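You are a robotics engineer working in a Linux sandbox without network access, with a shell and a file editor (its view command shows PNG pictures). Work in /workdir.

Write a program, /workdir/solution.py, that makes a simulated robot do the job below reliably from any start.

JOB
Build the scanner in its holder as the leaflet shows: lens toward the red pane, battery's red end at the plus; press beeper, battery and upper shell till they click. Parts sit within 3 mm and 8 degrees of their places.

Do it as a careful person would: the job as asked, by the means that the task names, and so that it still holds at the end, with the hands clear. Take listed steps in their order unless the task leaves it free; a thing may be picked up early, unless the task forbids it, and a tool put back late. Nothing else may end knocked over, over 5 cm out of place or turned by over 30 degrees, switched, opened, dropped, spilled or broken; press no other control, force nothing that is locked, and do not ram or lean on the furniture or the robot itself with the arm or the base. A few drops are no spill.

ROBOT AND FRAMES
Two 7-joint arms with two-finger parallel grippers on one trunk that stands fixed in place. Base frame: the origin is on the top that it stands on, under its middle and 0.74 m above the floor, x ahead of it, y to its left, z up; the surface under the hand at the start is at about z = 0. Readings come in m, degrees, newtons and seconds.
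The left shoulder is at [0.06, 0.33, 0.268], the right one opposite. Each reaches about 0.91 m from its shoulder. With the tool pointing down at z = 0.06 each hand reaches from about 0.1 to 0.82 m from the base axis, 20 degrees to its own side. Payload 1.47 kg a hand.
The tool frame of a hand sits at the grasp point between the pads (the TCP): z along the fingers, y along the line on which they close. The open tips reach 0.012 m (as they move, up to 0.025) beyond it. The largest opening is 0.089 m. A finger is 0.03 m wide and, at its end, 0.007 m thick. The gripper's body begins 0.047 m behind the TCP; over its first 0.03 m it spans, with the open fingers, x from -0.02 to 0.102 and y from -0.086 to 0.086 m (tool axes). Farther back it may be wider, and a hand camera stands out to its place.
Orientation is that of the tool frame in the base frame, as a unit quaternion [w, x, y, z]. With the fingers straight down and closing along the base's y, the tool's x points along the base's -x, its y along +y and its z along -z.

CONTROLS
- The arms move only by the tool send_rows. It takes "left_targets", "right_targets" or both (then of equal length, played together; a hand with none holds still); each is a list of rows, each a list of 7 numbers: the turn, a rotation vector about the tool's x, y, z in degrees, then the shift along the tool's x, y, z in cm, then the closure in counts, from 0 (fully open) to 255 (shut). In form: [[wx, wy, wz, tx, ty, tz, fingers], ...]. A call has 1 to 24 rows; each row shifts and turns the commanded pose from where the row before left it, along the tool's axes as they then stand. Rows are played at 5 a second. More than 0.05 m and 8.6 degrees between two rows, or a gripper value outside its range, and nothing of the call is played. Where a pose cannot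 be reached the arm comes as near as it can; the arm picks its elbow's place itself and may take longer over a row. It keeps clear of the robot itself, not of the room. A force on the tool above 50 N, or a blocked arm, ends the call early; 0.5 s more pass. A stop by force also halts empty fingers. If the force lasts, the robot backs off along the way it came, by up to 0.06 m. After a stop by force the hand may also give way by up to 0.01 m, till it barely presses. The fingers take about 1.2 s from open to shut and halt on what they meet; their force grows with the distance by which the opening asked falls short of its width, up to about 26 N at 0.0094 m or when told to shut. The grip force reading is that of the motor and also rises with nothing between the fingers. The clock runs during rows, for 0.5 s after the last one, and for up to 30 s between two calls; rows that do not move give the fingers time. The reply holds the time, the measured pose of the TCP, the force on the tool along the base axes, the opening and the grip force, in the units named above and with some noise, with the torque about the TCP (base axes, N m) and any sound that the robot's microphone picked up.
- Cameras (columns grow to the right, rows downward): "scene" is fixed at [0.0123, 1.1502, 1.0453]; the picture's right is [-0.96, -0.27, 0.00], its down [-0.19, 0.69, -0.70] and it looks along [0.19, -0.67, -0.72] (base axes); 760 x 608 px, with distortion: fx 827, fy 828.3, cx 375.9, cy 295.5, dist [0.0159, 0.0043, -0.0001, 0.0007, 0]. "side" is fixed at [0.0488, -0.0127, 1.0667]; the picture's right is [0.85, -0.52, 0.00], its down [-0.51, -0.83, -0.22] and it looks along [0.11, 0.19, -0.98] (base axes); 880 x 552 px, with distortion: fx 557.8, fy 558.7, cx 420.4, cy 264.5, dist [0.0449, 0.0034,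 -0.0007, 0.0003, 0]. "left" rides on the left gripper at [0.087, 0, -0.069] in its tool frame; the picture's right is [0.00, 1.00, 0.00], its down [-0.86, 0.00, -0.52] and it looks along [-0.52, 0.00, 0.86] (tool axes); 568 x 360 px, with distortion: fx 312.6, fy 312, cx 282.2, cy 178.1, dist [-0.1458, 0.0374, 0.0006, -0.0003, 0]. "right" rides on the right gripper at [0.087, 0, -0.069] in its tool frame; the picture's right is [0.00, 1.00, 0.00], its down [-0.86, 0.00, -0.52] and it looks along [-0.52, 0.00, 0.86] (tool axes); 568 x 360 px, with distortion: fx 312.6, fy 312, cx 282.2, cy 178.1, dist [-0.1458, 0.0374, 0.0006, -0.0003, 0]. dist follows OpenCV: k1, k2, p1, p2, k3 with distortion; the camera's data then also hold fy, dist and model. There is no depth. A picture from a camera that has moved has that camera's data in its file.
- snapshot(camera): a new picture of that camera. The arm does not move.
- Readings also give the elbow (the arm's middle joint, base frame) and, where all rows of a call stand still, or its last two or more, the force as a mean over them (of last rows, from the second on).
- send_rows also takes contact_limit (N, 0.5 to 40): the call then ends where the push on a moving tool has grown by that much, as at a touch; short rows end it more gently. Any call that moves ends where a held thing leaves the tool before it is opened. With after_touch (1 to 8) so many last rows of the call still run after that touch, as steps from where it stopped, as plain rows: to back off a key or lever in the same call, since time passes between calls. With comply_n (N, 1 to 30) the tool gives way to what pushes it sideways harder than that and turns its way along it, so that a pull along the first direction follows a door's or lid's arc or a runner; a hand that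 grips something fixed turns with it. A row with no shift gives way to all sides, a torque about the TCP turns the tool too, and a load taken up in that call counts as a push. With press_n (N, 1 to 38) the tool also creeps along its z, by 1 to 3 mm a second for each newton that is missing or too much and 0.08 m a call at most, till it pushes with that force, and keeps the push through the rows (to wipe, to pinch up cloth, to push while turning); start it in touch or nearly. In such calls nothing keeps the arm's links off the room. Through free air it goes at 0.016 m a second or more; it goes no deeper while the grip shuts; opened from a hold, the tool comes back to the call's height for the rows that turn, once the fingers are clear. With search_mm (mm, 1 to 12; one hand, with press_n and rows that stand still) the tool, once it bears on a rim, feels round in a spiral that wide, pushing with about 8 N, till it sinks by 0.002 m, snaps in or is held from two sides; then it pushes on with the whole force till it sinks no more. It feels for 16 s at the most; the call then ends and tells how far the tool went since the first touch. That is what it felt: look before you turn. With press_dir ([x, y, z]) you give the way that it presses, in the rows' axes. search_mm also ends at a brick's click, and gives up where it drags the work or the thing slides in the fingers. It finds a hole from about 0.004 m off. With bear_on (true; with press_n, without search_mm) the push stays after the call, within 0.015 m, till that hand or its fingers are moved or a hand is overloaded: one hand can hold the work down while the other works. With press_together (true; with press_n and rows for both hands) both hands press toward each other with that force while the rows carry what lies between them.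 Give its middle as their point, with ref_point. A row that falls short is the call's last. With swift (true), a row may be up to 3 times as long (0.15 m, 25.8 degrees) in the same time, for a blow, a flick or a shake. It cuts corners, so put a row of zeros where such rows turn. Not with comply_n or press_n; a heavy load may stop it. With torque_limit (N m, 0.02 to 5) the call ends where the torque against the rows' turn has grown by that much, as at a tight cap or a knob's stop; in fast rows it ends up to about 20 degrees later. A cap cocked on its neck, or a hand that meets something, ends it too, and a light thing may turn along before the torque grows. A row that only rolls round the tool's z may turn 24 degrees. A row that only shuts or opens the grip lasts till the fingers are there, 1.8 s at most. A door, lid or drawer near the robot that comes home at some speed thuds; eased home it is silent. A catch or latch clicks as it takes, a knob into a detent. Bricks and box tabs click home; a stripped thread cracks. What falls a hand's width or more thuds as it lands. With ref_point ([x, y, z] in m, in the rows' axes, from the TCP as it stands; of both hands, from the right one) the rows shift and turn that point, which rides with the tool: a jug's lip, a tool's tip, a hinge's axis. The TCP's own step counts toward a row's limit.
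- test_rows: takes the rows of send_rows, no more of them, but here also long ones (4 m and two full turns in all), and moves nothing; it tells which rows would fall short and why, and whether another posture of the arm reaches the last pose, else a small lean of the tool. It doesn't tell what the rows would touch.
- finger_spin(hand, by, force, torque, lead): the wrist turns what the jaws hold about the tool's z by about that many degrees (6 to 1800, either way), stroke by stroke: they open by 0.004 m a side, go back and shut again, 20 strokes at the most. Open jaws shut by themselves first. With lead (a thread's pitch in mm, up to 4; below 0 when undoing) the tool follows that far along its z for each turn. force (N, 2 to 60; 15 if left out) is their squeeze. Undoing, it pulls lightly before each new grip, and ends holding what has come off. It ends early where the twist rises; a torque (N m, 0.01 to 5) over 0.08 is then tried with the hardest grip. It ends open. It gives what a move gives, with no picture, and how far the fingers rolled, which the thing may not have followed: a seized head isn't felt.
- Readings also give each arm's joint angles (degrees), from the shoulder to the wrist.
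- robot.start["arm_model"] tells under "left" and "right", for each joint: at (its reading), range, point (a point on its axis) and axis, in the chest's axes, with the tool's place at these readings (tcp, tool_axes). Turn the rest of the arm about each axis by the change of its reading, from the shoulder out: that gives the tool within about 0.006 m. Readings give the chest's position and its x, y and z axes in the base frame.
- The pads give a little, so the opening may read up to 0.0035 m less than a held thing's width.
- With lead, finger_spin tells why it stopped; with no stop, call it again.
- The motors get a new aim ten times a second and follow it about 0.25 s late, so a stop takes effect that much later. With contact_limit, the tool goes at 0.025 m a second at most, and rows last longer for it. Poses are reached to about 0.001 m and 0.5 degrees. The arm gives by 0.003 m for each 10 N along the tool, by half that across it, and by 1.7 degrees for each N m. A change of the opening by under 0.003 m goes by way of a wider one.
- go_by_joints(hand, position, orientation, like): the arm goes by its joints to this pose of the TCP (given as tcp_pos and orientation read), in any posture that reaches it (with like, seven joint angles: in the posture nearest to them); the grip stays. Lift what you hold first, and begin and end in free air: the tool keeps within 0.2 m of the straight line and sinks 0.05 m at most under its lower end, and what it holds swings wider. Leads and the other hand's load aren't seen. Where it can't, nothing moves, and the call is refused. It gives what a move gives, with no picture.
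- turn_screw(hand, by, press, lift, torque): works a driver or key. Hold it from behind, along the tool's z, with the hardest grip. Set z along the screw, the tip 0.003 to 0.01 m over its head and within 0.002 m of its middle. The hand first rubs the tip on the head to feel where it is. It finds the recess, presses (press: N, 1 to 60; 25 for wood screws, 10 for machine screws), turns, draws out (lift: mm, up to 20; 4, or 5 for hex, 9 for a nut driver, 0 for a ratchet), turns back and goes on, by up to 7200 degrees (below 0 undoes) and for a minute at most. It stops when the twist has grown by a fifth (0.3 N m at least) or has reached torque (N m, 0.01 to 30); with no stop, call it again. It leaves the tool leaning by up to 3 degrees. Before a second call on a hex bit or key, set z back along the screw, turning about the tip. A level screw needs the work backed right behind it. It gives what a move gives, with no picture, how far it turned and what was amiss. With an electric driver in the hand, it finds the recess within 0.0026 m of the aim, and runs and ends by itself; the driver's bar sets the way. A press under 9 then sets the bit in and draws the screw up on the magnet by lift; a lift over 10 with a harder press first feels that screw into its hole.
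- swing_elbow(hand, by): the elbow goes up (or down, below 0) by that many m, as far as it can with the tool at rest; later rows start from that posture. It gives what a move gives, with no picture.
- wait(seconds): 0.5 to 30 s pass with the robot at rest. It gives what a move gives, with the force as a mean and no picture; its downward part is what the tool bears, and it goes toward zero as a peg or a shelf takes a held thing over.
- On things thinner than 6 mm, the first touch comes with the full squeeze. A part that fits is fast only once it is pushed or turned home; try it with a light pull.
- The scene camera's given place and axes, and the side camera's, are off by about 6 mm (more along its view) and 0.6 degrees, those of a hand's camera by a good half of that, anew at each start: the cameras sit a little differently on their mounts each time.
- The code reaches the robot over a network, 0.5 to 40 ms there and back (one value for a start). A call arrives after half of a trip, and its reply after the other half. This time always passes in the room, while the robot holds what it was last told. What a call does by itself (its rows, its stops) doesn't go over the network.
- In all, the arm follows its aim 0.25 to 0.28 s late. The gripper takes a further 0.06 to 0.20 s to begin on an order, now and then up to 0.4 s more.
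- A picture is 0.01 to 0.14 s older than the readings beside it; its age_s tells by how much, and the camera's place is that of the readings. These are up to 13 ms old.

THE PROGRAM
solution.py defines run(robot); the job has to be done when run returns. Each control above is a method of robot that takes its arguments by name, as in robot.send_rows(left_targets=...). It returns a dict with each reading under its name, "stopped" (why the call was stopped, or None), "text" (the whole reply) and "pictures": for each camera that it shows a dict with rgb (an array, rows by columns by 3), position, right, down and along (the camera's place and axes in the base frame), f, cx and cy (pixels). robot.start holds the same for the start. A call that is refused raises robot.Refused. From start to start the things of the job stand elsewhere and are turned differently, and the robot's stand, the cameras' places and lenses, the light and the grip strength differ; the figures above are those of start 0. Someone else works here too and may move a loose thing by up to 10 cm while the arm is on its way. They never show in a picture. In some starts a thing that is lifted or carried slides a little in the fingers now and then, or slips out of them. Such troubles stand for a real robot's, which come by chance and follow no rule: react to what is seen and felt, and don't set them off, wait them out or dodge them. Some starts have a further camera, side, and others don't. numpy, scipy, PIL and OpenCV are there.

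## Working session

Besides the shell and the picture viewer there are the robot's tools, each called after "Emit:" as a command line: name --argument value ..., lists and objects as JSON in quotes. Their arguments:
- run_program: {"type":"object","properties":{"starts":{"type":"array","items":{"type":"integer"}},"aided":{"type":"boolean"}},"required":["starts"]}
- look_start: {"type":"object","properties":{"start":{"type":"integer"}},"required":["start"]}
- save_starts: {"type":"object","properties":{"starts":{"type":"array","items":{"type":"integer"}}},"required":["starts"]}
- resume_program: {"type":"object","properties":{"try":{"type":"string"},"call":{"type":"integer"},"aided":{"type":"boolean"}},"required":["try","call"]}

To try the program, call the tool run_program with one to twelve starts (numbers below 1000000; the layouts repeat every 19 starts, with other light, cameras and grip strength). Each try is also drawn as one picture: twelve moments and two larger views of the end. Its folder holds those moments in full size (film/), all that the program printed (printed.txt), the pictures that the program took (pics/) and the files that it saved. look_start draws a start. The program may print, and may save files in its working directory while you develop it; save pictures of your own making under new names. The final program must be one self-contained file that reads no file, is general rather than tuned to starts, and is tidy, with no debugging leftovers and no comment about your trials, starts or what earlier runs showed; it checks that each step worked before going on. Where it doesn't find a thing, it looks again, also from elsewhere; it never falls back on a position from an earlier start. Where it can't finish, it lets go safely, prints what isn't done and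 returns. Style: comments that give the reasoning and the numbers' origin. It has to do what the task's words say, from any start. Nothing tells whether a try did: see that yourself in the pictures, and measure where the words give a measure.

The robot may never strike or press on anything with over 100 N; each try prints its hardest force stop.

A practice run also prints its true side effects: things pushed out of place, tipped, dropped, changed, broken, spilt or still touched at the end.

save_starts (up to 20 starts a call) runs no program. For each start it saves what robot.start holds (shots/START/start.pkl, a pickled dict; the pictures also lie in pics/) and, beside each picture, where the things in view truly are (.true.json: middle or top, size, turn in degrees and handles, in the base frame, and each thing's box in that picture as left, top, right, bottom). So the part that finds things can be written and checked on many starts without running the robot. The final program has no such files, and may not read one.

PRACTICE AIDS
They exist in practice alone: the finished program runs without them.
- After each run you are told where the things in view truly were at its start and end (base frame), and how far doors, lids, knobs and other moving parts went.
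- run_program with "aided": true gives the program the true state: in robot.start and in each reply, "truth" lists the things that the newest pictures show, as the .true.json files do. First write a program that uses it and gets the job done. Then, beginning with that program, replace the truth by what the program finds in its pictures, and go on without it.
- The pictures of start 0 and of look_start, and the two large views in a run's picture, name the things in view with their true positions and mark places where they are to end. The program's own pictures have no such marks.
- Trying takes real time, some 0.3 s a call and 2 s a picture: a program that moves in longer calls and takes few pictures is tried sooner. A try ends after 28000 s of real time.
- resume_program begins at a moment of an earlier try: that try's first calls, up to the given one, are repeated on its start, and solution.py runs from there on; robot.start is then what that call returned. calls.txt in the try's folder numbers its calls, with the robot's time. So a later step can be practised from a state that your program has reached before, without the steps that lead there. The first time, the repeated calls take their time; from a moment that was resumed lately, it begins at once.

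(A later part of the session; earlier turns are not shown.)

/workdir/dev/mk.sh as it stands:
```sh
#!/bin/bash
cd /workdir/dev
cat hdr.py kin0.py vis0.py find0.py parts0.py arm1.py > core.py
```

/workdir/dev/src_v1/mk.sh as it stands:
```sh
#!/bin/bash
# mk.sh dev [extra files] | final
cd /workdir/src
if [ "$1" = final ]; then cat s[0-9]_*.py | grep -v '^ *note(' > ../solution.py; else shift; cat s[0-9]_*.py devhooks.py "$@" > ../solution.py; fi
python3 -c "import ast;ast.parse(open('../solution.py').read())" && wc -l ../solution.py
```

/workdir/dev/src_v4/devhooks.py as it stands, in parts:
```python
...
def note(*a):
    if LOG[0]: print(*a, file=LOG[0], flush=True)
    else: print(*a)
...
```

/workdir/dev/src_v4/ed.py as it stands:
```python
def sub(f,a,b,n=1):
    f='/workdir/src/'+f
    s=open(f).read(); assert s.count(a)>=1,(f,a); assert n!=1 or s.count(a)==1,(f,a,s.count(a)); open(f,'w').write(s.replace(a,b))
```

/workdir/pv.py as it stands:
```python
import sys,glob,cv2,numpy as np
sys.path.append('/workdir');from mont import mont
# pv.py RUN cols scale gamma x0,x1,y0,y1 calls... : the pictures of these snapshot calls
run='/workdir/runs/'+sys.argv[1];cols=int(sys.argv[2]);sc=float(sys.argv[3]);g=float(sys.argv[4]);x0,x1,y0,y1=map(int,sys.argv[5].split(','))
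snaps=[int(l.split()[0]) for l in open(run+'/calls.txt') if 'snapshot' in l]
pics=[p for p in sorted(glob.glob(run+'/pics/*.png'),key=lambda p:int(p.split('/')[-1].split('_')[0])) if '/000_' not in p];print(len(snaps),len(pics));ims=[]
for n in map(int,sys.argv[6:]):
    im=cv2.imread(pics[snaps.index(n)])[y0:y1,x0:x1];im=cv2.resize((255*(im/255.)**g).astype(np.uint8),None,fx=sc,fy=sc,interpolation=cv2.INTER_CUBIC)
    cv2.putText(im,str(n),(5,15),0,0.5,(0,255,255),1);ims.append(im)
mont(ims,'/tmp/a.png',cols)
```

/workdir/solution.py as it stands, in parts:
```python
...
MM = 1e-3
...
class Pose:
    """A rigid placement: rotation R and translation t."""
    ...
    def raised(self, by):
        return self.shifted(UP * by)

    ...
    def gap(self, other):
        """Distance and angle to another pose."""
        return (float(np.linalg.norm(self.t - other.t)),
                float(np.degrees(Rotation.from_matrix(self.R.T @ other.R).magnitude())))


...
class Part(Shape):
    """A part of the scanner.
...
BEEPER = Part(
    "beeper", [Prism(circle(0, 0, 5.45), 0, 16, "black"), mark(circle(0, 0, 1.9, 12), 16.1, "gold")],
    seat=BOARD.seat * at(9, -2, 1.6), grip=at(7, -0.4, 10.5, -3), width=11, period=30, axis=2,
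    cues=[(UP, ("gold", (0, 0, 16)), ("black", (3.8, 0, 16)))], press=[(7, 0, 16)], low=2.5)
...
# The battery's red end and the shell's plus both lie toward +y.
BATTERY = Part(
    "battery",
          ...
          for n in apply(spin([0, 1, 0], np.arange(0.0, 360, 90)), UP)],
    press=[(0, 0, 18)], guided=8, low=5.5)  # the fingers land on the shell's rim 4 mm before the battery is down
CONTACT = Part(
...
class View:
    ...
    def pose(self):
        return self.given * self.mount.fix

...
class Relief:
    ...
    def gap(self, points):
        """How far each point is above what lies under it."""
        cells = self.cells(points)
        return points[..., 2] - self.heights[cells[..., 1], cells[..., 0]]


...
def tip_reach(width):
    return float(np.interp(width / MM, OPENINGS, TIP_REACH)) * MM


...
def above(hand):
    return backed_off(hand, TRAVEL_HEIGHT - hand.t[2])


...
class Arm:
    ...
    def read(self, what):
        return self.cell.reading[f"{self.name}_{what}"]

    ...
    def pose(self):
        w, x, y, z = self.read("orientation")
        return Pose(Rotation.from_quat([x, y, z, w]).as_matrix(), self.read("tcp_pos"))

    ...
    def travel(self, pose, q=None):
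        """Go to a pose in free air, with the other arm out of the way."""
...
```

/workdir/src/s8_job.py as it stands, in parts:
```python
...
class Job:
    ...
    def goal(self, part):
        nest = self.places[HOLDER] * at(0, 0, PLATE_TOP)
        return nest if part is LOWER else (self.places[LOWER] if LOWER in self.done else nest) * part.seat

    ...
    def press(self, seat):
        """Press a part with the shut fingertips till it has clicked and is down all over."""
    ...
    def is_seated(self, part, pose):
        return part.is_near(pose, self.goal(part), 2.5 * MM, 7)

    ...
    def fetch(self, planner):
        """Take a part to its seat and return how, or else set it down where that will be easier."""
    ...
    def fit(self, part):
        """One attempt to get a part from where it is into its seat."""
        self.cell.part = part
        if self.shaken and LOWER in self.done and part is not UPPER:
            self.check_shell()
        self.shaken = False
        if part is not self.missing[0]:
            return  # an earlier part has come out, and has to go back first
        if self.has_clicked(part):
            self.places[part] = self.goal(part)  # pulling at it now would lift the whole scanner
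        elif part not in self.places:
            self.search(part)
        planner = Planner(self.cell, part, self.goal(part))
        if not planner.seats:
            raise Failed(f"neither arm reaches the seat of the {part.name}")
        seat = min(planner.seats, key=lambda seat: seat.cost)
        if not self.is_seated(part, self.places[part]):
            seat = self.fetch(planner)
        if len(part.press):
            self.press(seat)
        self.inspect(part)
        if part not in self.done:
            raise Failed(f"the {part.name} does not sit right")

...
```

View /tmp/a.png

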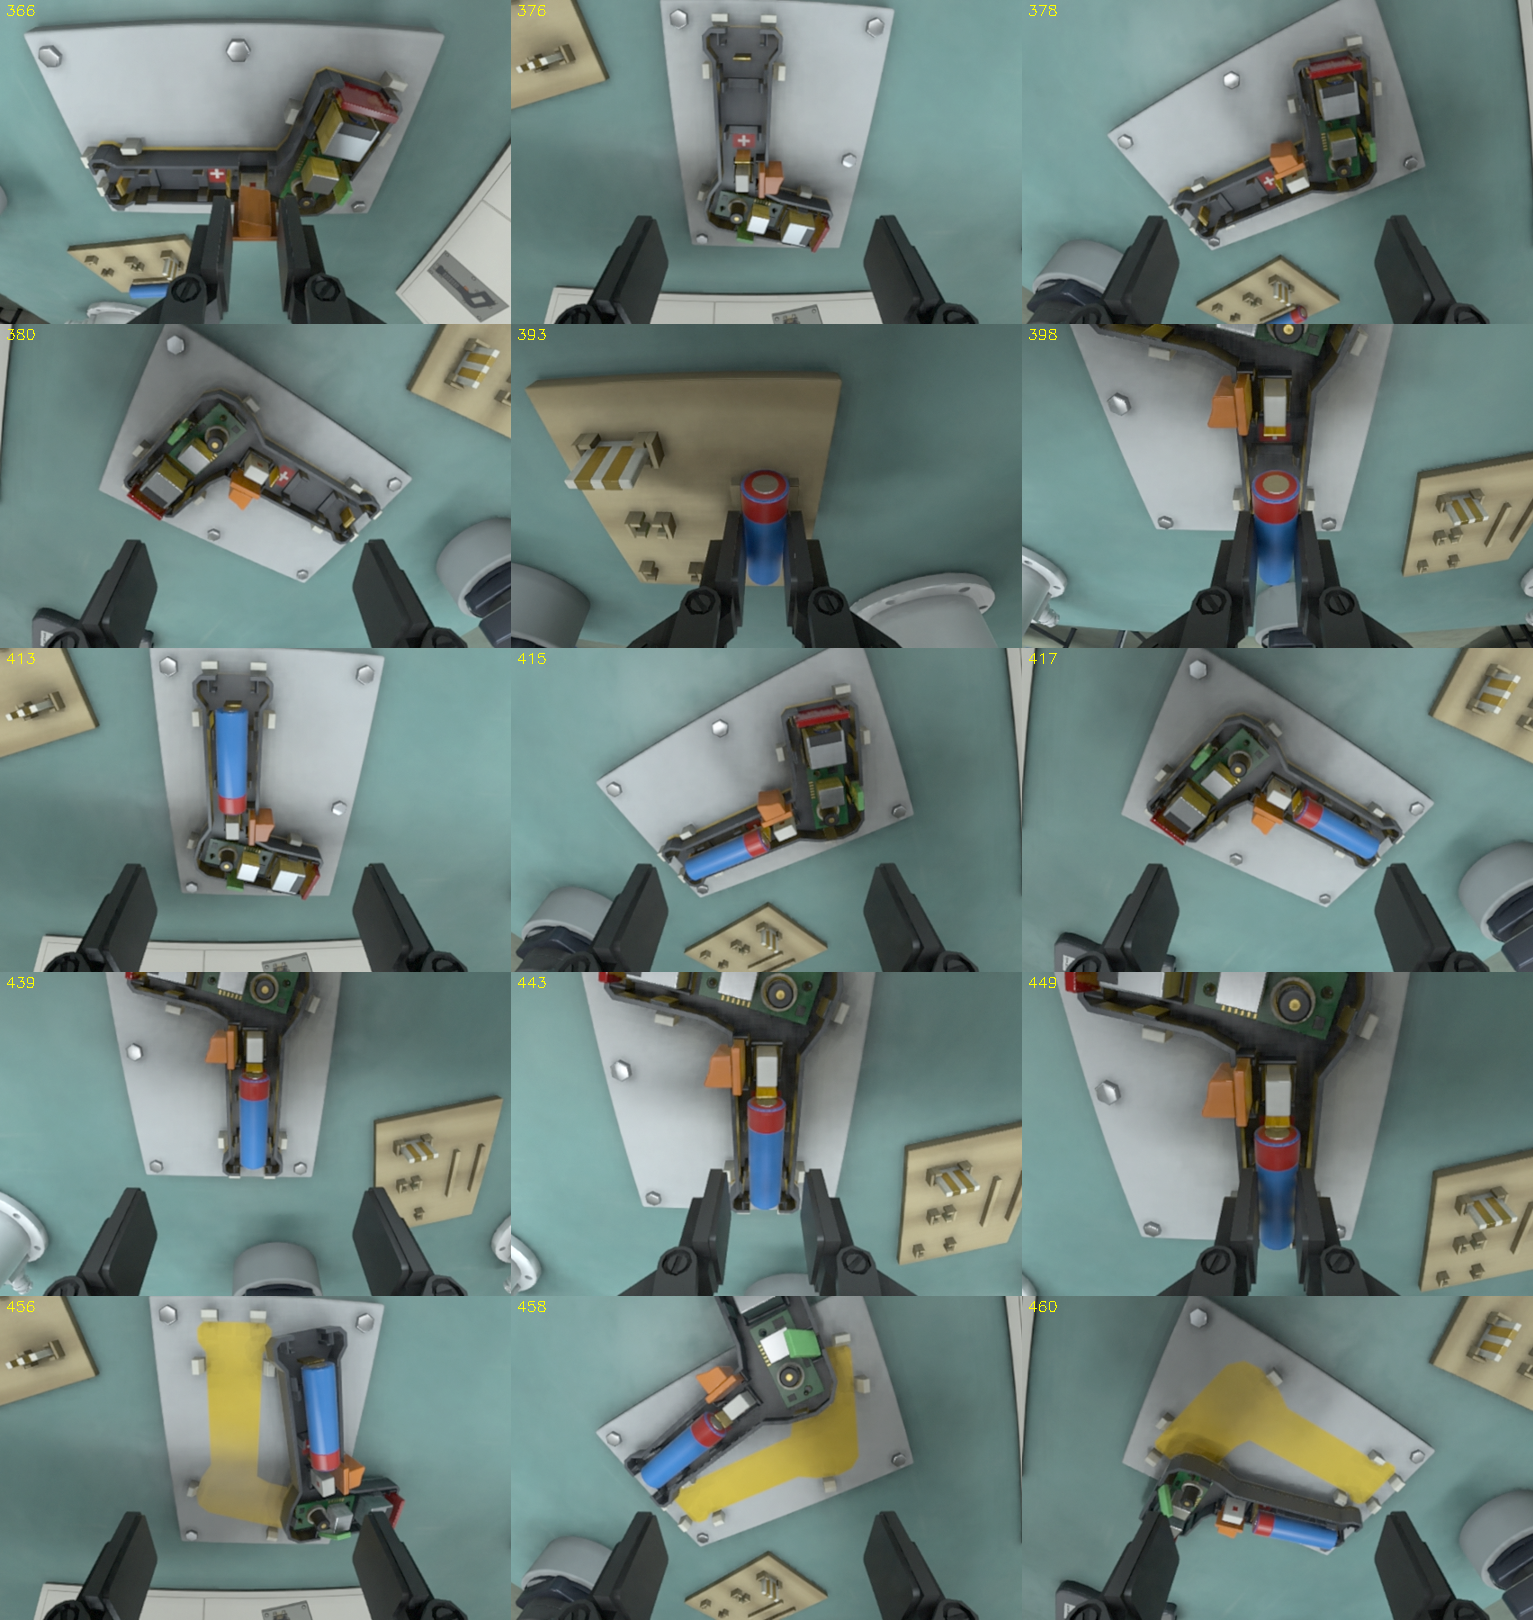

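```bash
cd /workdir; cat lr.sh; ./lr.sh 048_start66 battery | cut -c1-330 | head -90
```

```text
#!/bin/bash
# lr.sh RUN_DIR [from part] : recovery digest
awk -v s="===== $2" 'index($0,s)==1{p=1} p' /workdir/runs/$1/log.txt | grep "=====\|FORCED\|search\|relay\|Trying\|Stopped\|shut\|put \|BARRED\|moved\|AMISS\| rack \|${3:-zzz}" | sed 's/  */ /g; s/views 4 //' | cut -c1-150
===== battery call 281 clock 425.3 cpu 51
 rack 0.69 <err [ 0.21 0.71 -0. ] yaw 0.3 tilt 0>
 shut 18.7 of 18.0 [-0.01 0.15 -0.08] False
Trying again: the battery did not click.
 search battery at [248. -69. 24.5] views 7 1.68 [268.01 -69.85 21.61] yaw -89.9 tilt 5.4 <err [-0.14 0.15 -0.43] yaw 1.1 tilt 9>
===== contact plate call 355 clock 561.0 cpu 80
 rack 0.79 <err [-0.62 0.87 -0. ] yaw 0.0 tilt 0>
 shut 23.9 of 24.0 [-0.55 0.2 0.34] False
===== upper shell call 385 clock 612.7 cpu 85
 shut 36.0 of 36.0 [ 0.42 -0.05 -0.36] False
```

```bash
cd /workdir; grep -n "def push" -A22 solution.py; grep -n "def feel" -A28 solution.py | head -50; grep -n "def tip_reach" -A8 solution.py; sed -n 1476,1500p solution.py
```

```text
1431:    def push(self, force):
1432-        """Push straight down till that force is met. The arm gives by 0.3 mm a newton on the way."""
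1433-        return self.feel(self.pose.raised(-(4 + 0.35 * force) * MM), force, step=0.001 if force > 14 else 0.0015)
1434-
1435-    def set_fingers(self, closure):
1436-        self.closure = int(round(closure))
1437-        self.send([STILL] * 2)
1438-
1439-    def open_to(self, width):
1440-        self.load = None
1441-        self.set_fingers(np.interp(width / MM, OPENINGS, COUNTS))
1442-
1443-    def look(self):
1444-        """A picture from the hand's camera, with the robot itself masked out."""
1445-        view = View(self.cell.call("snapshot", camera=self.name)["pictures"][self.name], self.mount)
1446-        view.hand, view.posture = view.given * self.hand_in_camera, self.q
1447-        for box in finger_boxes(self.width):
1448-            view.cover(view.hand(box_points(box, (2, 2, 2))))
1449-        balls = [STAND_BALLS] + [np.c_[arm.body(arm.q)][:18 if arm is self else None] for arm in self.cell.arms]
1450-        for *middle, radius in np.vstack(balls):
1451-            view.cover_ball(middle, radius + 0.004)
1452-        return view
1453-
1427:    def feel(self, target, limit, step=0.0015):
1428-        """Move gently toward a target; tells whether something stopped the hand by that force."""
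1429-        return "force" in self.send(self.rows_to(self.pose, target, step), contact_limit=limit)
1430-
1431-    def push(self, force):
1432-        """Push straight down till that force is met. The arm gives by 0.3 mm a newton on the way."""
1433-        return self.feel(self.pose.raised(-(4 + 0.35 * force) * MM), force, step=0.001 if force > 14 else 0.0015)
1434-
1435-    def set_fingers(self, closure):
1436-        self.closure = int(round(closure))
1437-        self.send([STILL] * 2)
1438-
1439-    def open_to(self, width):
1440-        self.load = None
1441-        self.set_fingers(np.interp(width / MM, OPENINGS, COUNTS))
1442-
1443-    def look(self):
1444-        """A picture from the hand's camera, with the robot itself masked out."""
1445-        view = View(self.cell.call("snapshot", camera=self.name)["pictures"][self.name], self.mount)
1446-        view.hand, view.posture = view.given * self.hand_in_camera, self.q
1447-        for box in finger_boxes(self.width):
1448-            view.cover(view.hand(box_points(box, (2, 2, 2))))
1449-        balls = [STAND_BALLS] + [np.c_[arm.body(arm.q)][:18 if arm is self else None] for arm in self.cell.arms]
1450-        for *middle, radius in np.vstack(balls):
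1451-            view.cover_ball(middle, radius + 0.004)
1452-        return view
1453-
1454-    def look_from(self, poses, postures=()):
1455-        """Pictures from those poses that the arm gets to, with the empty fingers wide open and so out of the way."""
--
1960:    def feel_round(self, arm, place, radius):
1961-        """Rub the held part round on what it has landed on, so that it drops in where it fits."""
1962-        if arm.load.part not in (LOWER, UPPER):
1963-            arm.send([STILL] * 2, press_n=8, search_mm=3)
1964-            return
1965-        # That push would tilt a long shell in the fingers and slide it off. It gets a lighter one, in
1966-        # four loops of that radius (mm), and turns a little too: half a degree is 0.8 mm at its ends.
1967-        t = np.arange(1, 25) / 24
1968-        loops = radius * abs(np.sin(np.pi * t)) ** 0.7 * np.exp(2j * np.pi * (4 * t + self.cell.random.random()))
1969-        poses = [place * at(xy.real, xy.imag, 0, turn) for xy, turn in zip(loops, 0.5 * np.sin(6 * np.pi * t))]
1970-        arm.send(arm.rows_through([pose * arm.load.tool for pose in poses], 0.01), press_n=3)
1971-
1972-    def insert(self, arm):
1973-        """Feel the held part into its seat.
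1974-
1975-        Camera and arm together are good to about 1 mm, the fits to about half that. So a part often
1976-        lands on a rim, and the hand then feels round for the opening.
1977-        """
1978-        grip, part = arm.load, arm.load.part
1979-
1125:def tip_reach(width):
1126-    return float(np.interp(width / MM, OPENINGS, TIP_REACH)) * MM
1127-
1128-
1129-def hand_pose(position, heading, lean=0.0):
1130-    """Fingers down with the camera's side toward heading; lean swings the camera up and over."""
1131-    return Pose(spin(UP, heading - 180) @ spin([0, 1, 0], lean) @ FINGERS_DOWN, position)
1132-
1133-
        fixed = [Prism(circle(0, 0, 50), 0, 15)]
        for x, y, _ in (arm.kin.shoulder / MM for arm in self.arms):
            fixed += [Prism(circle(x, y, 64), 0, 15), block(x - 115, x, y - 30, y + 30, 0, 65, None)]
        self.table.places[Shape(fixed, spacing=50)] = Pose()

    def call(self, control, **arguments):
        reply = getattr(self.robot, control)(**arguments)
        self.reading.update(reply)
        if re.search("heard.*(snap|click)", reply["text"]):
            self.clicked.add(self.part)
        return reply


# -------------------------------------------------------------------------------------------------
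# Choosing how to take a part

class Grip:
    """A way to hold a part: the tool's pose in the part's frame, the width between the pads, and
    the way up in which it can be set down."""

    def __init__(self, part, tool, width, rest=Pose()):
        self.part, self.tool, self.width, self.rest = part, tool, width, rest
        self.seen = None  # the held part's pose in the tool frame as the camera sees it, while that is known
```

```bash
cd /workdir; awk '/===== battery/{p=1} /===== contact/{p=0} p' runs/048_start66/log.txt | sed 's/  */ /g' | cut -c1-260 | head -90; echo ------; grep -h -i "press" runs/04[0-8]_*/log.txt | grep -i "batt" | head -5
```

```text
===== battery call 281 clock 425.3 cpu 51
 direct left 0.1 1.5 spare 0.016
 pic 75 call 283
 rack 0.69 <err [ 0.21 0.71 -0. ] yaw 0.3 tilt 0>
 track 0.19/0.87 [ 238.5 -319.91 8. ] yaw -106.9 tilt 0.0 | 0.19/0.87 [ 238.51 -319.91 8. ] yaw -106.9 tilt 0.0
 confirm 0.87 0.60 <err [ 0.5 0.09 -0. ] yaw 0.1 tilt 9>
 pic 76 call 286
 track 0.18/0.77 [ 238.47 -320.36 8. ] yaw -107.1 tilt 0.0 | 0.18/0.77 [ 238.47 -320.36 8. ] yaw -107.1 tilt 0.0
 confirm 0.77 0.60 <err [ 0.47 -0.36 -0. ] yaw -0.1 tilt 9>
 both <err [ 0.49 -0.12 -0. ] yaw 0.1 tilt 9>
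 shut 18.7 of 18.0 [-0.01 0.15 -0.08] False
 pic 77 call 292
 baseline [-0.05 0.04 0.21] yaw -0.4 tilt 0.2
 pic 78 call 296
 hold 0.72 slide -0.0 width 18.7 true [-0.62 0.26 0.54] tilt 6
 shell 0.75 [ 0.56 0.45 -0. ] yaw -0.0 tilt 0.0
 landed [0.28 0.38 6.6 ]
 heights [6.6 5.49] clicked False true [-0.05 0. 0.1 ] tilt 6
 press 10 [-0.39 0.2 7.94] clicked False
 press 16 [ 1.31 -0.2 3.14] clicked False
 press 24 [ 1.21 -0.7 2.94] clicked False
 press None [ 0.01 -0.3 3.04] clicked False
 call 309 send_rows stopped in row 2 (left hand): the held thing left the tool; the commanded pose is now the measured one []
Trying again: the battery did not click.
 pic 79 call 314
 pic 80 call 316
 pic 81 call 318
 shell 0.69 [-0.2 0.35 -0. ] yaw -0.2 tilt 0.0
 pic 82 call 320
 pic 83 call 322
 pic 84 call 324
 pic 85 call 326
 pic 86 call 328
 pic 87 call 330
 peaks [0.36 0.13 0.12 0.12 0.12 0.12]
 pic 88 call 332
 pic 89 call 334
 pic 90 call 336
 pic 91 call 338
 fit 5 0.65 1.68 [269.69 -68.01 39.34] yaw -139.2 tilt 167.0
 fit 5 0.65 1.67 [268. -71.93 21.74] yaw -89.3 tilt 14.3
 search battery at [248. -69. 24.5] views 7 1.68 [268.01 -69.85 21.61] yaw -89.9 tilt 5.4 <err [-0.14 0.15 -0.43] yaw 1.1 tilt 9>
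 press 10 [ 0.43 -0.39 2.9 ] clicked False
 call 345 send_rows ['heard: snap']
 press 16 [ 0.23 0.91 -0.5 ] clicked True
 call 346 send_rows stopped in row 3 (right hand): the held thing left the tool; the commanded pose is now the measured one []
 pic 92 call 351
 pic 93 call 353
 pic 94 call 355
 shell 0.80 [-0.13 0.03 -0. ] yaw -0.4 tilt 0.0
 inspect battery 0.79 0.93 [-0.51 -0.04 0.28] yaw -0.5 tilt 0.9 <err [-0.56 0.29 -0.4 ] yaw 0.8 tilt 6>
------
```

```bash
cd /workdir; for d in runs/03[4-9]_* runs/04[0-8]_*; do [ -f $d/log.txt ] || continue; echo -n "$(basename $d): "; awk '/===== battery/{p=1} /===== contact/{p=0} p' $d/log.txt | sed 's/  */ /g' | grep "direct\|heights\|^ press\|landed" | sed 's/clicked //; s/true.*//; s/spare.*//; s/False/F/; s/True/T/' | tr -d '\n' | cut -c1-330; echo; done
```

```text
034_start38:  direct right 0.1 0.0  landed [-0.82 0.18 6.8 ] heights [6.8 5.3] F  press 10 [0.3 0.22 5.1 ] F press 16 [0. 1.22 3.5 ] F press 24 [ 0.4 3.22 -0.4 ] T

034_start40:  direct left 0.0 1.8  landed [ 0.18 -0.47 6.3 ] heights [6.3 2.8] F  press 10 [ 0.62 -1.32 11.54] T

034_start41: 
034_start42: 
034_start43:  direct left 0.0 2.3  landed [-0.21 0.17 8.09] heights [8.09 4.28] F  press 10 [ 0.67 -0.3 6.74] F press 16 [ 0.47 -0.4 2.94] T press 24 [ 0.07 -0.3 2.74] T press None [ 0.47 -1.2 3.04] T

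034_start44:  direct right 0.2 0.0  landed [ 0.34 -0.61 6.5 ] heights [6.5 5.1] F  press 10 [0.48 0.12 4.9 ] F press 16 [0.98 0.52 1.8 ] F press 24 [ 0.88 1.92 -0.3 ] T

035_start41:  direct left 0.0 0.1  landed [0.95 0.41 6.5 ] heights [6.5 4.4] F  press 10 [ 0.21 -0.55 3.7 ] F press 16 [ 0.31 -1.35 0.4 ] T

035_start42:  direct right 0.1 0.0  landed [-0.03 0.6 6.5 ] heights [6.5 4.5] F  press 10 [0.68 0.73 4. ] F press 16 [ 0.18 1.43 -0.3 ] T

035_start45:  direct right 0.0 0.0  landed [-0.21 0.41 6.6 ] heights [6.6 4.3] F  press 10 [0.09 0.65 3.7 ] F press 16 [ 0.29 0.85 -0.2 ] T

035_start46:  direct right 0.1 0.0  landed [0.09 1.1 6.6 ] heights [6.6 5.1] F  press 10 [0.84 0.73 4.7 ] F press 16 [1.04 0.33 0.6 ] T

035_start47:  direct left 0.1 1.5  direct right 1.3 2.2  landed [-0.36 0.05 6.36] heights [6.36 5.26] F  press 10 [1.19 0.33 8.04] F direct right 0.0 0.0  landed [-0.7 0.19 15.59] heights [15.59 5.41] F  press 10 [-0.48 0.83 6.3 ] F press 16 [-0.18 1.13 2.2 ] F press 24 [0.02 1.33 0.1 ] T

035_start48:  direct left 0.0 0.0  landed [-0.06 0.09 11.2 ] heights [11.2 4.8] F  press 10 [ 0.14 -0.45 4.8 ] F press 16 [ 0.94 -0.75 1.8 ] F press 24 [ 1.14 -0.55 0.4 ] T

035_start49:  direct left 0.0 0.3  landed [0.17 0.14 6.59] heights [6.59 3.79] F  press 10 [-0.58 0.03 3.5 ] F press 16 [ 0.42 0.03 -0.2 ] T

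035_start50:  direct right 0.1 0.0  landed [0.47 0.46 6. ] heights [6. 5.1] F  press 10 [0.47 0.15 4.9 ] F press 16 [0.97 0.65 0.8 ] T

036_start41: 
037_start41: 
038_start51: 
038_start52:  direct right 0.3 0.0  direct right 0.1 0.0  direct right 0.0 0.0  landed [-0.03 0.3 6.2 ] heights [6.2 4.1] F  press 10 [0.34 1. 4. ] F press 16 [0.04 1.8 0.5 ] T

040_start57:  direct right 0.0 0.0 

040_start58:  direct left 0.0 0.6 

040_start59:  direct left 0.0 1.9  direct left 0.0 0.6  landed [ 1.39 -0.43 6.5 ] heights [6.5 5.1] F  press 10 [0.1 0.99 5. ] F press 16 [ 0.7 -0.31 0.8 ] T

040_start60:  direct left 0.0 0.1  direct left 0.1 0.1  landed [ 0.76 -0.31 6.1 ] heights [6.1 5.5] F  press 10 [0.58 0.1 5.5 ] F press 16 [ 0.28 -1.3 0.8 ] T

041_start59: 
042_start59: 
043_start59: 
044_start61: 
044_start62: 
045_start63:  direct right 0.3 0.0  landed [-0.71 0.26 6.29] heights [6.29 4.79] F  press 10 [-0.15 0.53 4.8 ] F press 16 [-0.05 1.33 1.3 ] F press 24 [ 0.15 3.63 -0.2 ] T

045_start64:  direct right 0.1 0.1  landed [-0.38 -0.81 6.29] heights [6.29 5.3 ] F  press 10 [0.12 0.34 4.9 ] F press 16 [0.72 1.24 0.6 ] T

046_start64: 
048_start66:  direct left 0.1 1.5  landed [0.28 0.38 6.6 ] heights [6.6 5.49] F  press 10 [-0.39 0.2 7.94] F press 16 [ 1.31 -0.2 3.14] F press 24 [ 1.21 -0.7 2.94] F press None [ 0.01 -0.3 3.04] F press 10 [ 0.43 -0.39 2.9 ] F press 16 [ 0.23 0.91 -0.5 ] T

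048_start67:  direct left 0.0 0.1  landed [0.37 0.55 6.6 ] heights [6.6 5.2] F  press 10 [-0.1 -0.21 4.9 ] F press 16 [ 0.4 -1.51 0. ] T

048_start68:  direct left 0.0 0.2  landed [0.18 0.64 6.4 ] heights [6.4 5.1] F  press 10 [-0.92 -0.51 4.7 ] F press 16 [-0.02 -2.21 0.2 ] T
```

```bash
cd /workdir; python3 pv.py 050_start81 3 3 0.7 200,400,20,270 413 ; cp /tmp/a.png /tmp/b1.png; python3 pv.py 050_start81 2 3 0.7 170,400,130,290 415 417 378 380; cp /tmp/a.png /tmp/b2.png; grep -n "def seats\|self.seats" -A3 solution.py | head -30; sed -n 1500,1560p solution.py
```

```text
289 289
289 289
1537:        self.seats = [seat._replace(cost=seat.cost + lean / 8) for lean in (0, 12) for grip in seating_grips(part, lean)
1538-                      for arm in self.arms if goal for seat in self.reach(arm, grip, goal, 4 * MM)]
1539-
1540-    @staticmethod
--
1560:        ways = [(pick, seat) for seat in self.seats if pose.tilt < 0.5 for twin in self.part.twins(pose)
1561-                for pick in self.picks([seat.arm], seat.grip, twin)]
1562-        # Changing arms costs time, and a narrow opening leaves less room for error.
1563-        return min(ways, default=None,

# One arm's way to a part: its pose, how much wider than it the fingers open, the posture above it.
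Reach = namedtuple("Reach", "cost arm grip pose spare q")
SPARES = (16 * MM, 10 * MM, 5 * MM)
WIDEST = 67 * MM  # that is taken between the pads: the battery by its ends
# With the fingertips on the table, the box opposite the camera touches it a little past the largest
# lean and the camera past the smallest. The two differ by 90 degrees, just enough to stand a part up.
LEANS = (0, 15, -15, 30, -25, 42, -35, 55)
TIP_GAP = 1.0 * MM  # that the fingertips keep from what lies under them, unless the part is too flat


def seating_grips(part, lean):
    """The grips with which a part goes into its seat. Leaning fingers go less deep, to keep their
    lower corner off the shell's rim, but the pads still have to take 4 mm of the part."""
    grips = []
    for heading, angle in itertools.product((0, 180), {lean, -lean}):
        tips = part.grip * hand_pose(UP * lean * 0.2 * MM, heading, angle)
        x, y, z = tips.inv()(part.points).T
        if z[(abs(x) < 15 * MM) & (abs(abs(y) - part.width / 2) < 0.8 * MM)].min() < -4 * MM:
            grips.append(Grip(part, tips * Pose(t=(0, 0, -tip_reach(part.width))), part.width))
    return grips


def tipped(rest, axes):
    """The way up nearest to a rest in which a hand with these axes, in the part's frame, can let go."""
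    x, _, z = (rest.R @ axes)[2]
    lean = np.degrees(np.arctan2(x, -z))
    return rest * Pose(spin(axes[:, 1], np.clip(lean, min(LEANS), max(LEANS)) - lean))


class Planner:
    """Plans how one part gets from where it lies to its goal."""

    def __init__(self, cell, part, goal):
        self.arms, self.table, self.part, self.goal = cell.arms, cell.table, part, goal
        self.relief = Relief(self.table.others(part), margin=1)
        # Near an arm's own column the elbow cannot fold far enough unless the hand leans a little.
        self.seats = [seat._replace(cost=seat.cost + lean / 8) for lean in (0, 12) for grip in seating_grips(part, lean)
                      for arm in self.arms if goal for seat in self.reach(arm, grip, goal, 4 * MM)]

    @staticmethod
    def reach(arm, grip, pose, spare):
        hand = pose * grip.tool
        cost, q = arm.plan([above(hand)] + [backed_off(hand, h) for h in (*BENDS[::-1], 0)], grip.width + spare)
        return [] if q is None else [Reach(cost, arm, grip, pose, spare, q)]

    def is_free(self, hand, widths):
        """Whether the hand gets to this pose, with these openings, without touching other things."""
        return all(hand_gap(self.relief, backed_off(hand, height), width) > -0.3 * MM
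                   for height in ((0, 0.018, BENDS[1]) if hand.tilt < 175 else (0,)) for width in widths)

    def picks(self, arms, grip, pose):
        """The ways to come down on the part with this grip, with the fingers clear of its neighbours."""
        for spare in SPARES:
            if self.is_free(pose * grip.tool, (grip.width, grip.width + spare)):
                return [pick for arm in arms for pick in self.reach(arm, grip, pose, spare)]
        return []

    def direct(self, pose):
        """The best (pick, seat) with one arm and one grip, or None."""
        ways = [(pick, seat) for seat in self.seats if pose.tilt < 0.5 for twin in self.part.twins(pose)
```

View /tmp/b2.png

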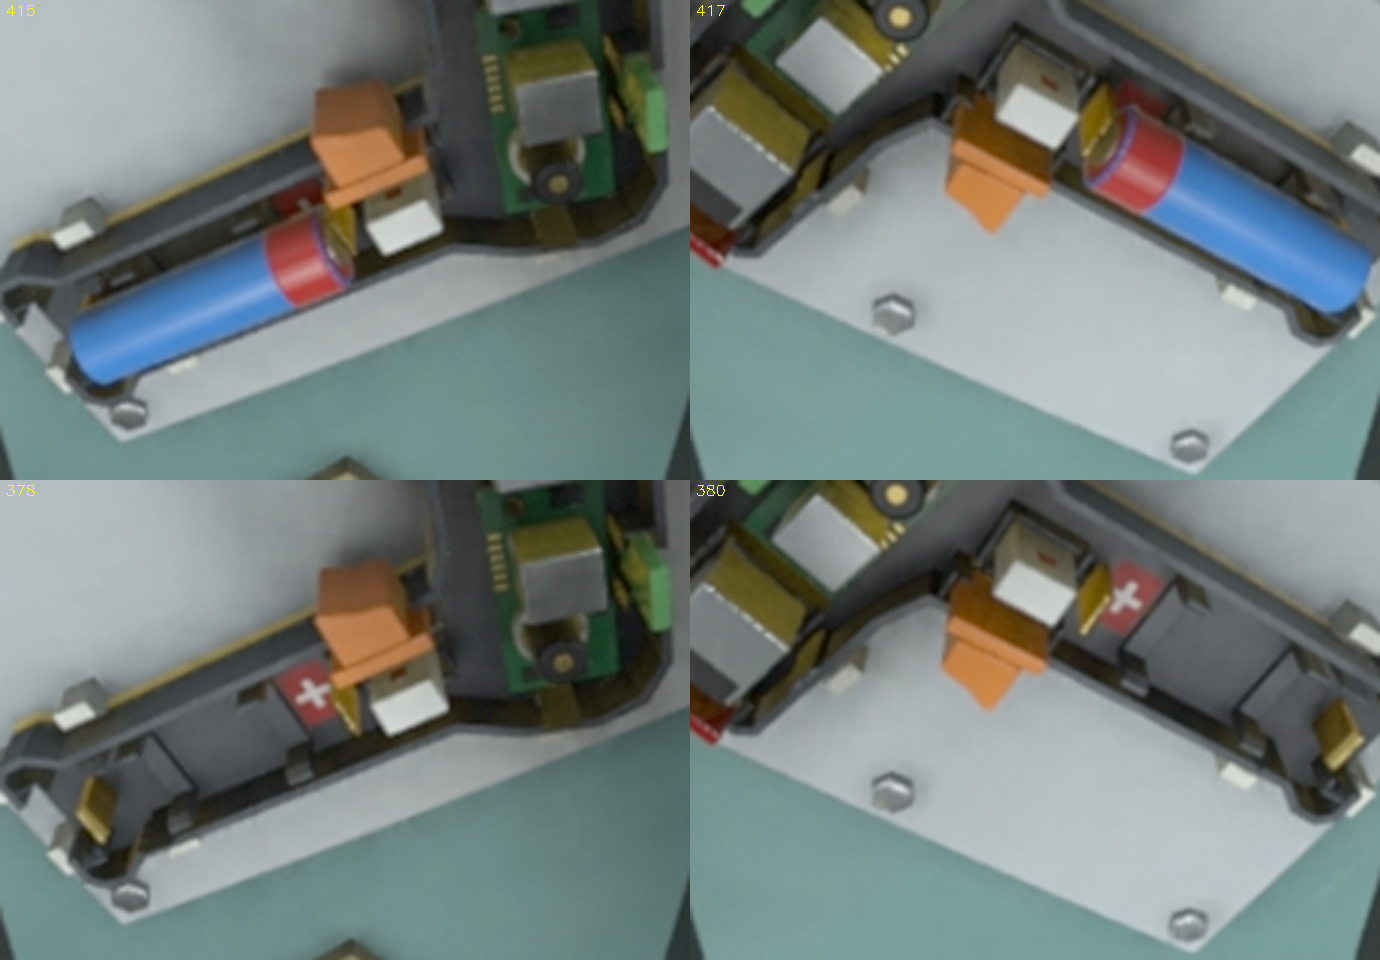

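```bash
cd /workdir/src; cp -r /workdir/src /workdir/dev/src_v5; sed -n 218,250p ../solution.py; grep -n "def travel" -A32 ../solution.py; grep -n "def gap" -A6 ../solution.py; grep -n "def is_near" -A10 ../solution.py; grep -n "def press" -A26 *.py | cut -c1-170; grep -n "is_seated" *.py | cut -c1-160; cat mk.sh
```

```text
# the middle of its bounding box; the holder shares the frame of the shell that it takes.

class Part(Shape):
    """A part of the scanner.

    seat: its place in the lower shell's frame. grip: where the middle between the fingertips goes,
    with the fingers closing along its y. width: what they meet there (mm). period: the turn that
    leaves the part looking the same. axis: 1 or 2 if it is round about its y or z. cues: the marks
    that tell its faces apart, each as the face's normal and two spots on it with their colours.
    in_rack: where the rack keeps it. press: where to press it (mm) if it has to click. guided: the
    height over its seat (mm) under which a push leads it in rather than tilting it in the fingers.
    low: the height under which it is in: about half the depth of its pocket, since the hold is known to
    a millimetre or so and the fingers may land on a neighbour first. Once let go it drops the rest.
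    """

    def __init__(self, name, prisms, seat, grip, width, period=360, axis=None, cues=(), in_rack=None,
                 press=(), guided=9, low=5):
        super().__init__(prisms)
        self.name, self.seat, self.grip, self.width = name, seat, grip, width * MM
        self.period, self.axis, self.in_rack, self.press = period, axis, in_rack, np.array(press) * MM
        self.cues, self.guided, self.low = cues, guided * MM, low * MM
        self.middle, self.size = (self.corners.min(0) + self.corners.max(0)) / 2, np.ptp(self.corners, axis=0)

    def turned(self, pose, R):
        """The pose after a turn about the part's middle, given in its own axes."""
        return pose * Pose(R, self.middle - R @ self.middle)

    def twins(self, pose):
        """All poses in which the part looks as it does in this one."""
        return [pose * at(0, 0, 0, turn) for turn in range(0, 360, self.period)]

    def is_near(self, pose, other, distance, angle):
        """Whether two poses differ by less than that, as far as one could tell."""
1350:    def travel(self, pose, q=None):
1351-        """Go to a pose in free air, with the other arm out of the way."""
1352-        if q is None:
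1353-            q = self.plan([pose], self.width)[1]
1354-        if q is None:
1355-            raise Blocked(f"the {self.name} arm cannot get there")
1356-        self.other.park()
1357-        self.rise()
1358-        try:
1359-            for via in self.route(q)[:-1]:
1360-                self.go_by_joints(via)
1361-            self.go_by_joints(q, pose)
1362-        except Blocked:
1363-            self.barred.append(pose)
1364-            raise
1365-
1366-    def park(self):
1367-        if not self.is_parked():
1368-            self.rise()
1369-            for via in self.route(self.rest):
1370-                self.go_by_joints(via)
1371-            self.rest = self.q
1372-
1373-    def is_parked(self):
1374-        return abs(self.q - self.rest).max() < 10
1375-
1376-    def rise(self, height=TRAVEL_HEIGHT):
1377-        climb = height - self.pose.t[2]
1378-        if climb > 0.01:
1379-            bends = [backed_off(self.pose, h) for h in BENDS if h < climb]
1380-            # At the end of the arm's range, a good half of the height will do.
1381-            self.move(backed_off(self.pose, climb), by=bends, settle=0, short_by=0.4 * height)
1382-
97:    def gap(self, other):
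98-        """Distance and angle to another pose."""
99-        return (float(np.linalg.norm(self.t - other.t)),
100-                float(np.degrees(Rotation.from_matrix(self.R.T @ other.R).magnitude())))
101-
102-
103-def at(x, y, z=0.0, yaw=0.0):
--
767:    def gap(self, points):
768-        """How far each point is above what lies under it."""
769-        cells = self.cells(points)
770-        return points[..., 2] - self.heights[cells[..., 1], cells[..., 0]]
771-
772-
773-class Table:
--
1226:        def gap(own, middles, radii):
1227-            return np.linalg.norm(c[:, own, None] - middles, axis=-1) - r[own, None] - radii
1228-
1229-        # The robot refuses to come nearer to itself than 38 mm (other arm) and 24 mm (own column) by
1230-        # these balls, as test_rows shows; to the camera and the fingers it allows a little less.
1231-        moving, wrist, hand = slice(6, None), slice(15, None), slice(18, None)
1232-        spared = np.r_[np.zeros(24), np.full(3, 0.018), np.full(6, 0.008)]
249:    def is_near(self, pose, other, distance, angle):
250-        """Whether two poses differ by less than that, as far as one could tell."""
251-        if self.axis is None:
252-            turn = min(twin.gap(other)[1] for twin in self.twins(pose))
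253-        else:
254-            turn = np.degrees(np.arccos(np.clip(pose.R[:, self.axis] @ other.R[:, self.axis], -1, 1)))
255-        return turn < angle and np.linalg.norm(pose(self.middle) - other(self.middle)) < distance
256-
257-    def unrolled(self, pose):
258-        """The same pose, with a round part rolled so that one of its cross axes is level."""
259-        if self.axis is None or abs(pose.R[2, self.axis]) > 0.999:
s8_job.py:385:    def press(self, seat):
s8_job.py-386-        """Press a part with the shut fingertips till it has clicked and is down all over."""
s8_job.py-387-        arm, part, hand = seat.arm, seat.grip.part, seat.pose * seat.grip.tool
s8_job.py-388-        if arm.pose.gap(hand)[0] > 0.05:
s8_job.py-389-            arm.travel(above(hand), seat.q)
s8_job.py-390-        for spot in self.goal(part)(part.press):
s8_job.py-391-            tip = Pose(hand.R, spot - hand.R[:, 2] * tip_reach(0))
s8_job.py-392-            arm.closure = COUNTS[0]
s8_job.py-393-            arm.move(tip.raised(0.025), settle=5)
s8_job.py-394-            arm.move(tip.raised(0.008))
s8_job.py-395-            arm.feel(tip.raised(-0.004), 4)
s8_job.py-396-            for force in (10, 16, 24, None):
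s8_job.py-397-                height = arm.pose.t[2] - tip.t[2]
s8_job.py-398-                note(f"   press {force} {(arm.pose.t - tip.t) * 1000} clicked {part in self.clicked}")
s8_job.py-399-                if force is None or (height < 2 * MM and part in self.clicked) or height > part.guided:
s8_job.py-400-                    break
s8_job.py-401-                arm.push(force)
s8_job.py-402-            arm.move(tip.raised(0.025))
s8_job.py-403-            if height > 4 * MM:
s8_job.py-404-                break  # it lies on something, and pressing elsewhere would only wedge it
s8_job.py-405-        if height > 2 * MM and part not in self.clicked:
s8_job.py-406-            self.give_up_on(part, spot, Failed(f"the {part.name} did not click"))
s8_job.py-407-
s8_job.py-408-    def is_seated(self, part, pose):
s8_job.py-409-        return part.is_near(pose, self.goal(part), 2.5 * MM, 7)
s8_job.py-410-
s8_job.py-411-    def sits(self, part, views):
s8_job.py:408:    def is_seated(self, part, pose):
s8_job.py:421:        return share > 0.58 and marks > NO_MARKS and self.is_seated(part, pose)
s8_job.py:489:        if not self.is_seated(part, self.places[part]):
#!/bin/bash
# mk.sh dev [extra files] | final
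cd /workdir/src
if [ "$1" = final ]; then cat s[0-9]*_*.py | grep -v '^ *note(' > ../solution.py; else shift; cat s[0-9]*_*.py devhooks.py "$@" > ../solution.py; fi
python3 -c "import ast;ast.parse(open('../solution.py').read())" && wc -l ../solution.py
```

```bash
cd /workdir/src; grep -n "^class Part" s*.py; cat > /tmp/e.py <<'E'
from ed import sub
import glob
pf=[f for f in glob.glob('s[0-9]*_*.py') if 'class Part(Shape)' in open(f).read()][0]
bf=[f for f in glob.glob('s[0-9]*_*.py') if 'BATTERY = Part(' in open(f).read()][0]
sub(pf,'''    a millimetre or so and the fingers may land on a neighbour first. Once let go it drops the rest.
    """
''','''    a millimetre or so and the fingers may land on a neighbour first. Once let go it drops the rest.
    proud: how high it rests on its clips before it is pressed.
    """
''')
sub(pf,"press=(), guided=9, low=5):","press=(), guided=9, low=5, proud=0):")
sub(pf,"self.cues, self.guided, self.low = cues, guided * MM, low * MM","self.cues, self.guided, self.low, self.proud = cues, guided * MM, low * MM, proud * MM")
sub(bf,"press=[(0, 0, 18)], guided=8, low=5.5)  # the fingers land on the shell's rim 4 mm before the battery is down",
       "press=[(0, 0, 18)], guided=8, low=5.5, proud=5)  # the fingers land on the shell's rim 4 mm before it is down")
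f='s8_job.py'
sub(f,'''    def press(self, seat):
        """Press a part with the shut fingertips till it has clicked and is down all over."""
        arm, part, hand = seat.arm, seat.grip.part, seat.pose * seat.grip.tool
        if arm.pose.gap(hand)[0] > 0.05:
            arm.travel(above(hand), seat.q)
        for spot in self.goal(part)(part.press):
            tip = Pose(hand.R, spot - hand.R[:, 2] * tip_reach(0))
''','''    def press(self, seats, last):
        """Press a part with the shut fingertips till it has clicked and is down all over.

        Leaning fingertips bear with one corner, 15 mm off their middle. So an upright hand does it
        where there is one, and then rather the hand that set the part in.
        """
        def leans(way):
            return (way.pose * way.grip.tool).tilt < 175

        seat = min(seats, key=lambda way: (leans(way), way is not last, way.cost))
        arm, part, hand = seat.arm, seat.grip.part, seat.pose * seat.grip.tool
        note(f"   press by {arm.name} leans {leans(seat)} same {seat is last} cost {seat.cost:.1f}")
        if seat is not last or arm.pose.gap(hand)[0] > 0.05:
            arm.travel(above(hand), seat.q)
        # The beeper is too small to meet that corner.
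        corner = -15 * MM * np.sign(hand.R[2, 0]) if leans(seat) and part is not BEEPER else 0
        for spot in self.goal(part)(part.press):
            tip = Pose(hand.R, spot - hand.R @ (corner, 0, tip_reach(0)))
''')
sub(f,'''    def sits(self, part, views):''','''    def is_set_in(self, part):
        """Whether a part lacks no more than its press. Its clips hold it by then, and a pull would lift the shell."""
        return any(self.is_seated(part, self.places[part].raised(-h)) for h in np.linspace(0, part.proud, 3))

    def sits(self, part, views):''')
sub(f,'''        seat = min(planner.seats, key=lambda seat: seat.cost)
        if not self.is_seated(part, self.places[part]):
            seat = self.fetch(planner)
        if len(part.press):
            self.press(seat)
''','''        seat = None if self.is_set_in(part) else self.fetch(planner)
        if len(part.press):
            self.press(planner.seats, seat)
''')
E
python3 - < /tmp/e.py && ./mk.sh final && python3 /workdir/lint.py; grep -n "def raised" -A3 ../solution.py; grep -n "def tilt" -A3 ../solution.py; sed -n '/def direct/,/def puts/p' ../solution.py | head -14; grep -n "\.press(" ../solution.py devhooks.py; awk 'length>120' ../solution.py | wc -l; diff /workdir/dev/final_049.py ../solution.py
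```

```text
s2_things.py:7:class Part(Shape):
2218 ../solution.py
86:    def raised(self, by):
87-        return self.shifted(UP * by)
88-
89-    @property
94:    def tilt(self):
95-        return float(np.degrees(np.arccos(np.clip(self.R[2, 2], -1, 1))))
96-
97-    def gap(self, other):
    def direct(self, pose):
        """The best (pick, seat) with one arm and one grip, or None."""
        ways = [(pick, seat) for seat in self.seats if pose.tilt < 0.5 for twin in self.part.twins(pose)
                for pick in self.picks([seat.arm], seat.grip, twin)]
        # Changing arms costs time, and a narrow opening leaves less room for error.
        return min(ways, default=None,
                   key=lambda way: way[0].cost + way[1].cost + 0.3 * way[0].arm.is_parked() - 100 * way[0].spare)

    def pinches(self, pose, axes, rest):
        """(merit, grip) of the best grips with these tool axes: a central one, and one set off to
        each side. The merit is the length of the part's edges on a pad, in mm, less some penalties."""
        part, release = self.part, tipped(rest, axes)
        # A part rights itself from half the angle at which it would tip over. A flat one cannot
        # overshoot, and does so from nearly all of it.
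../solution.py:2147:            self.press(planner.seats, seat)
0
230a231
>     proud: how high it rests on its clips before it is pressed.
234c235
<                  press=(), guided=9, low=5):
---
>                  press=(), guided=9, low=5, proud=0):
238c239
<         self.cues, self.guided, self.low = cues, guided * MM, low * MM
---
>         self.cues, self.guided, self.low, self.proud = cues, guided * MM, low * MM, proud * MM
366c367
<     press=[(0, 0, 18)], guided=8, low=5.5)  # the fingers land on the shell's rim 4 mm before the battery is down
---
>     press=[(0, 0, 18)], guided=8, low=5.5, proud=5)  # the fingers land on the shell's rim 4 mm before it is down
2032,2033c2033,2042
<     def press(self, seat):
<         """Press a part with the shut fingertips till it has clicked and is down all over."""
---
>     def press(self, seats, last):
>         """Press a part with the shut fingertips till it has clicked and is down all over.
> 
>         Leaning fingertips bear with one corner, 15 mm off their middle. So an upright hand does it
>         where there is one, and then rather the hand that set the part in.
>         """
>         def leans(way):
>             return (way.pose * way.grip.tool).tilt < 175
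> 
>         seat = min(seats, key=lambda way: (leans(way), way is not last, way.cost))
2035c2044
<         if arm.pose.gap(hand)[0] > 0.05:
---
>         if seat is not last or arm.pose.gap(hand)[0] > 0.05:
2036a2046,2047
>         # The beeper is too small to meet that corner.
>         corner = -15 * MM * np.sign(hand.R[2, 0]) if leans(seat) and part is not BEEPER else 0
2038c2049
<             tip = Pose(hand.R, spot - hand.R[:, 2] * tip_reach(0))
---
>             tip = Pose(hand.R, spot - hand.R @ (corner, 0, tip_reach(0)))
2056a2068,2071
>     def is_set_in(self, part):
>         """Whether a part lacks no more than its press. Its clips hold it by then, and a pull would lift the shell."""
>         return any(self.is_seated(part, self.places[part].raised(-h)) for h in np.linspace(0, part.proud, 3))
> 
2130,2132c2145
<         seat = min(planner.seats, key=lambda seat: seat.cost)
<         if not self.is_seated(part, self.places[part]):
<             seat = self.fetch(planner)
---
>         seat = None if self.is_set_in(part) else self.fetch(planner)
2134c2147
<             self.press(seat)
---
>             self.press(planner.seats, seat)
```

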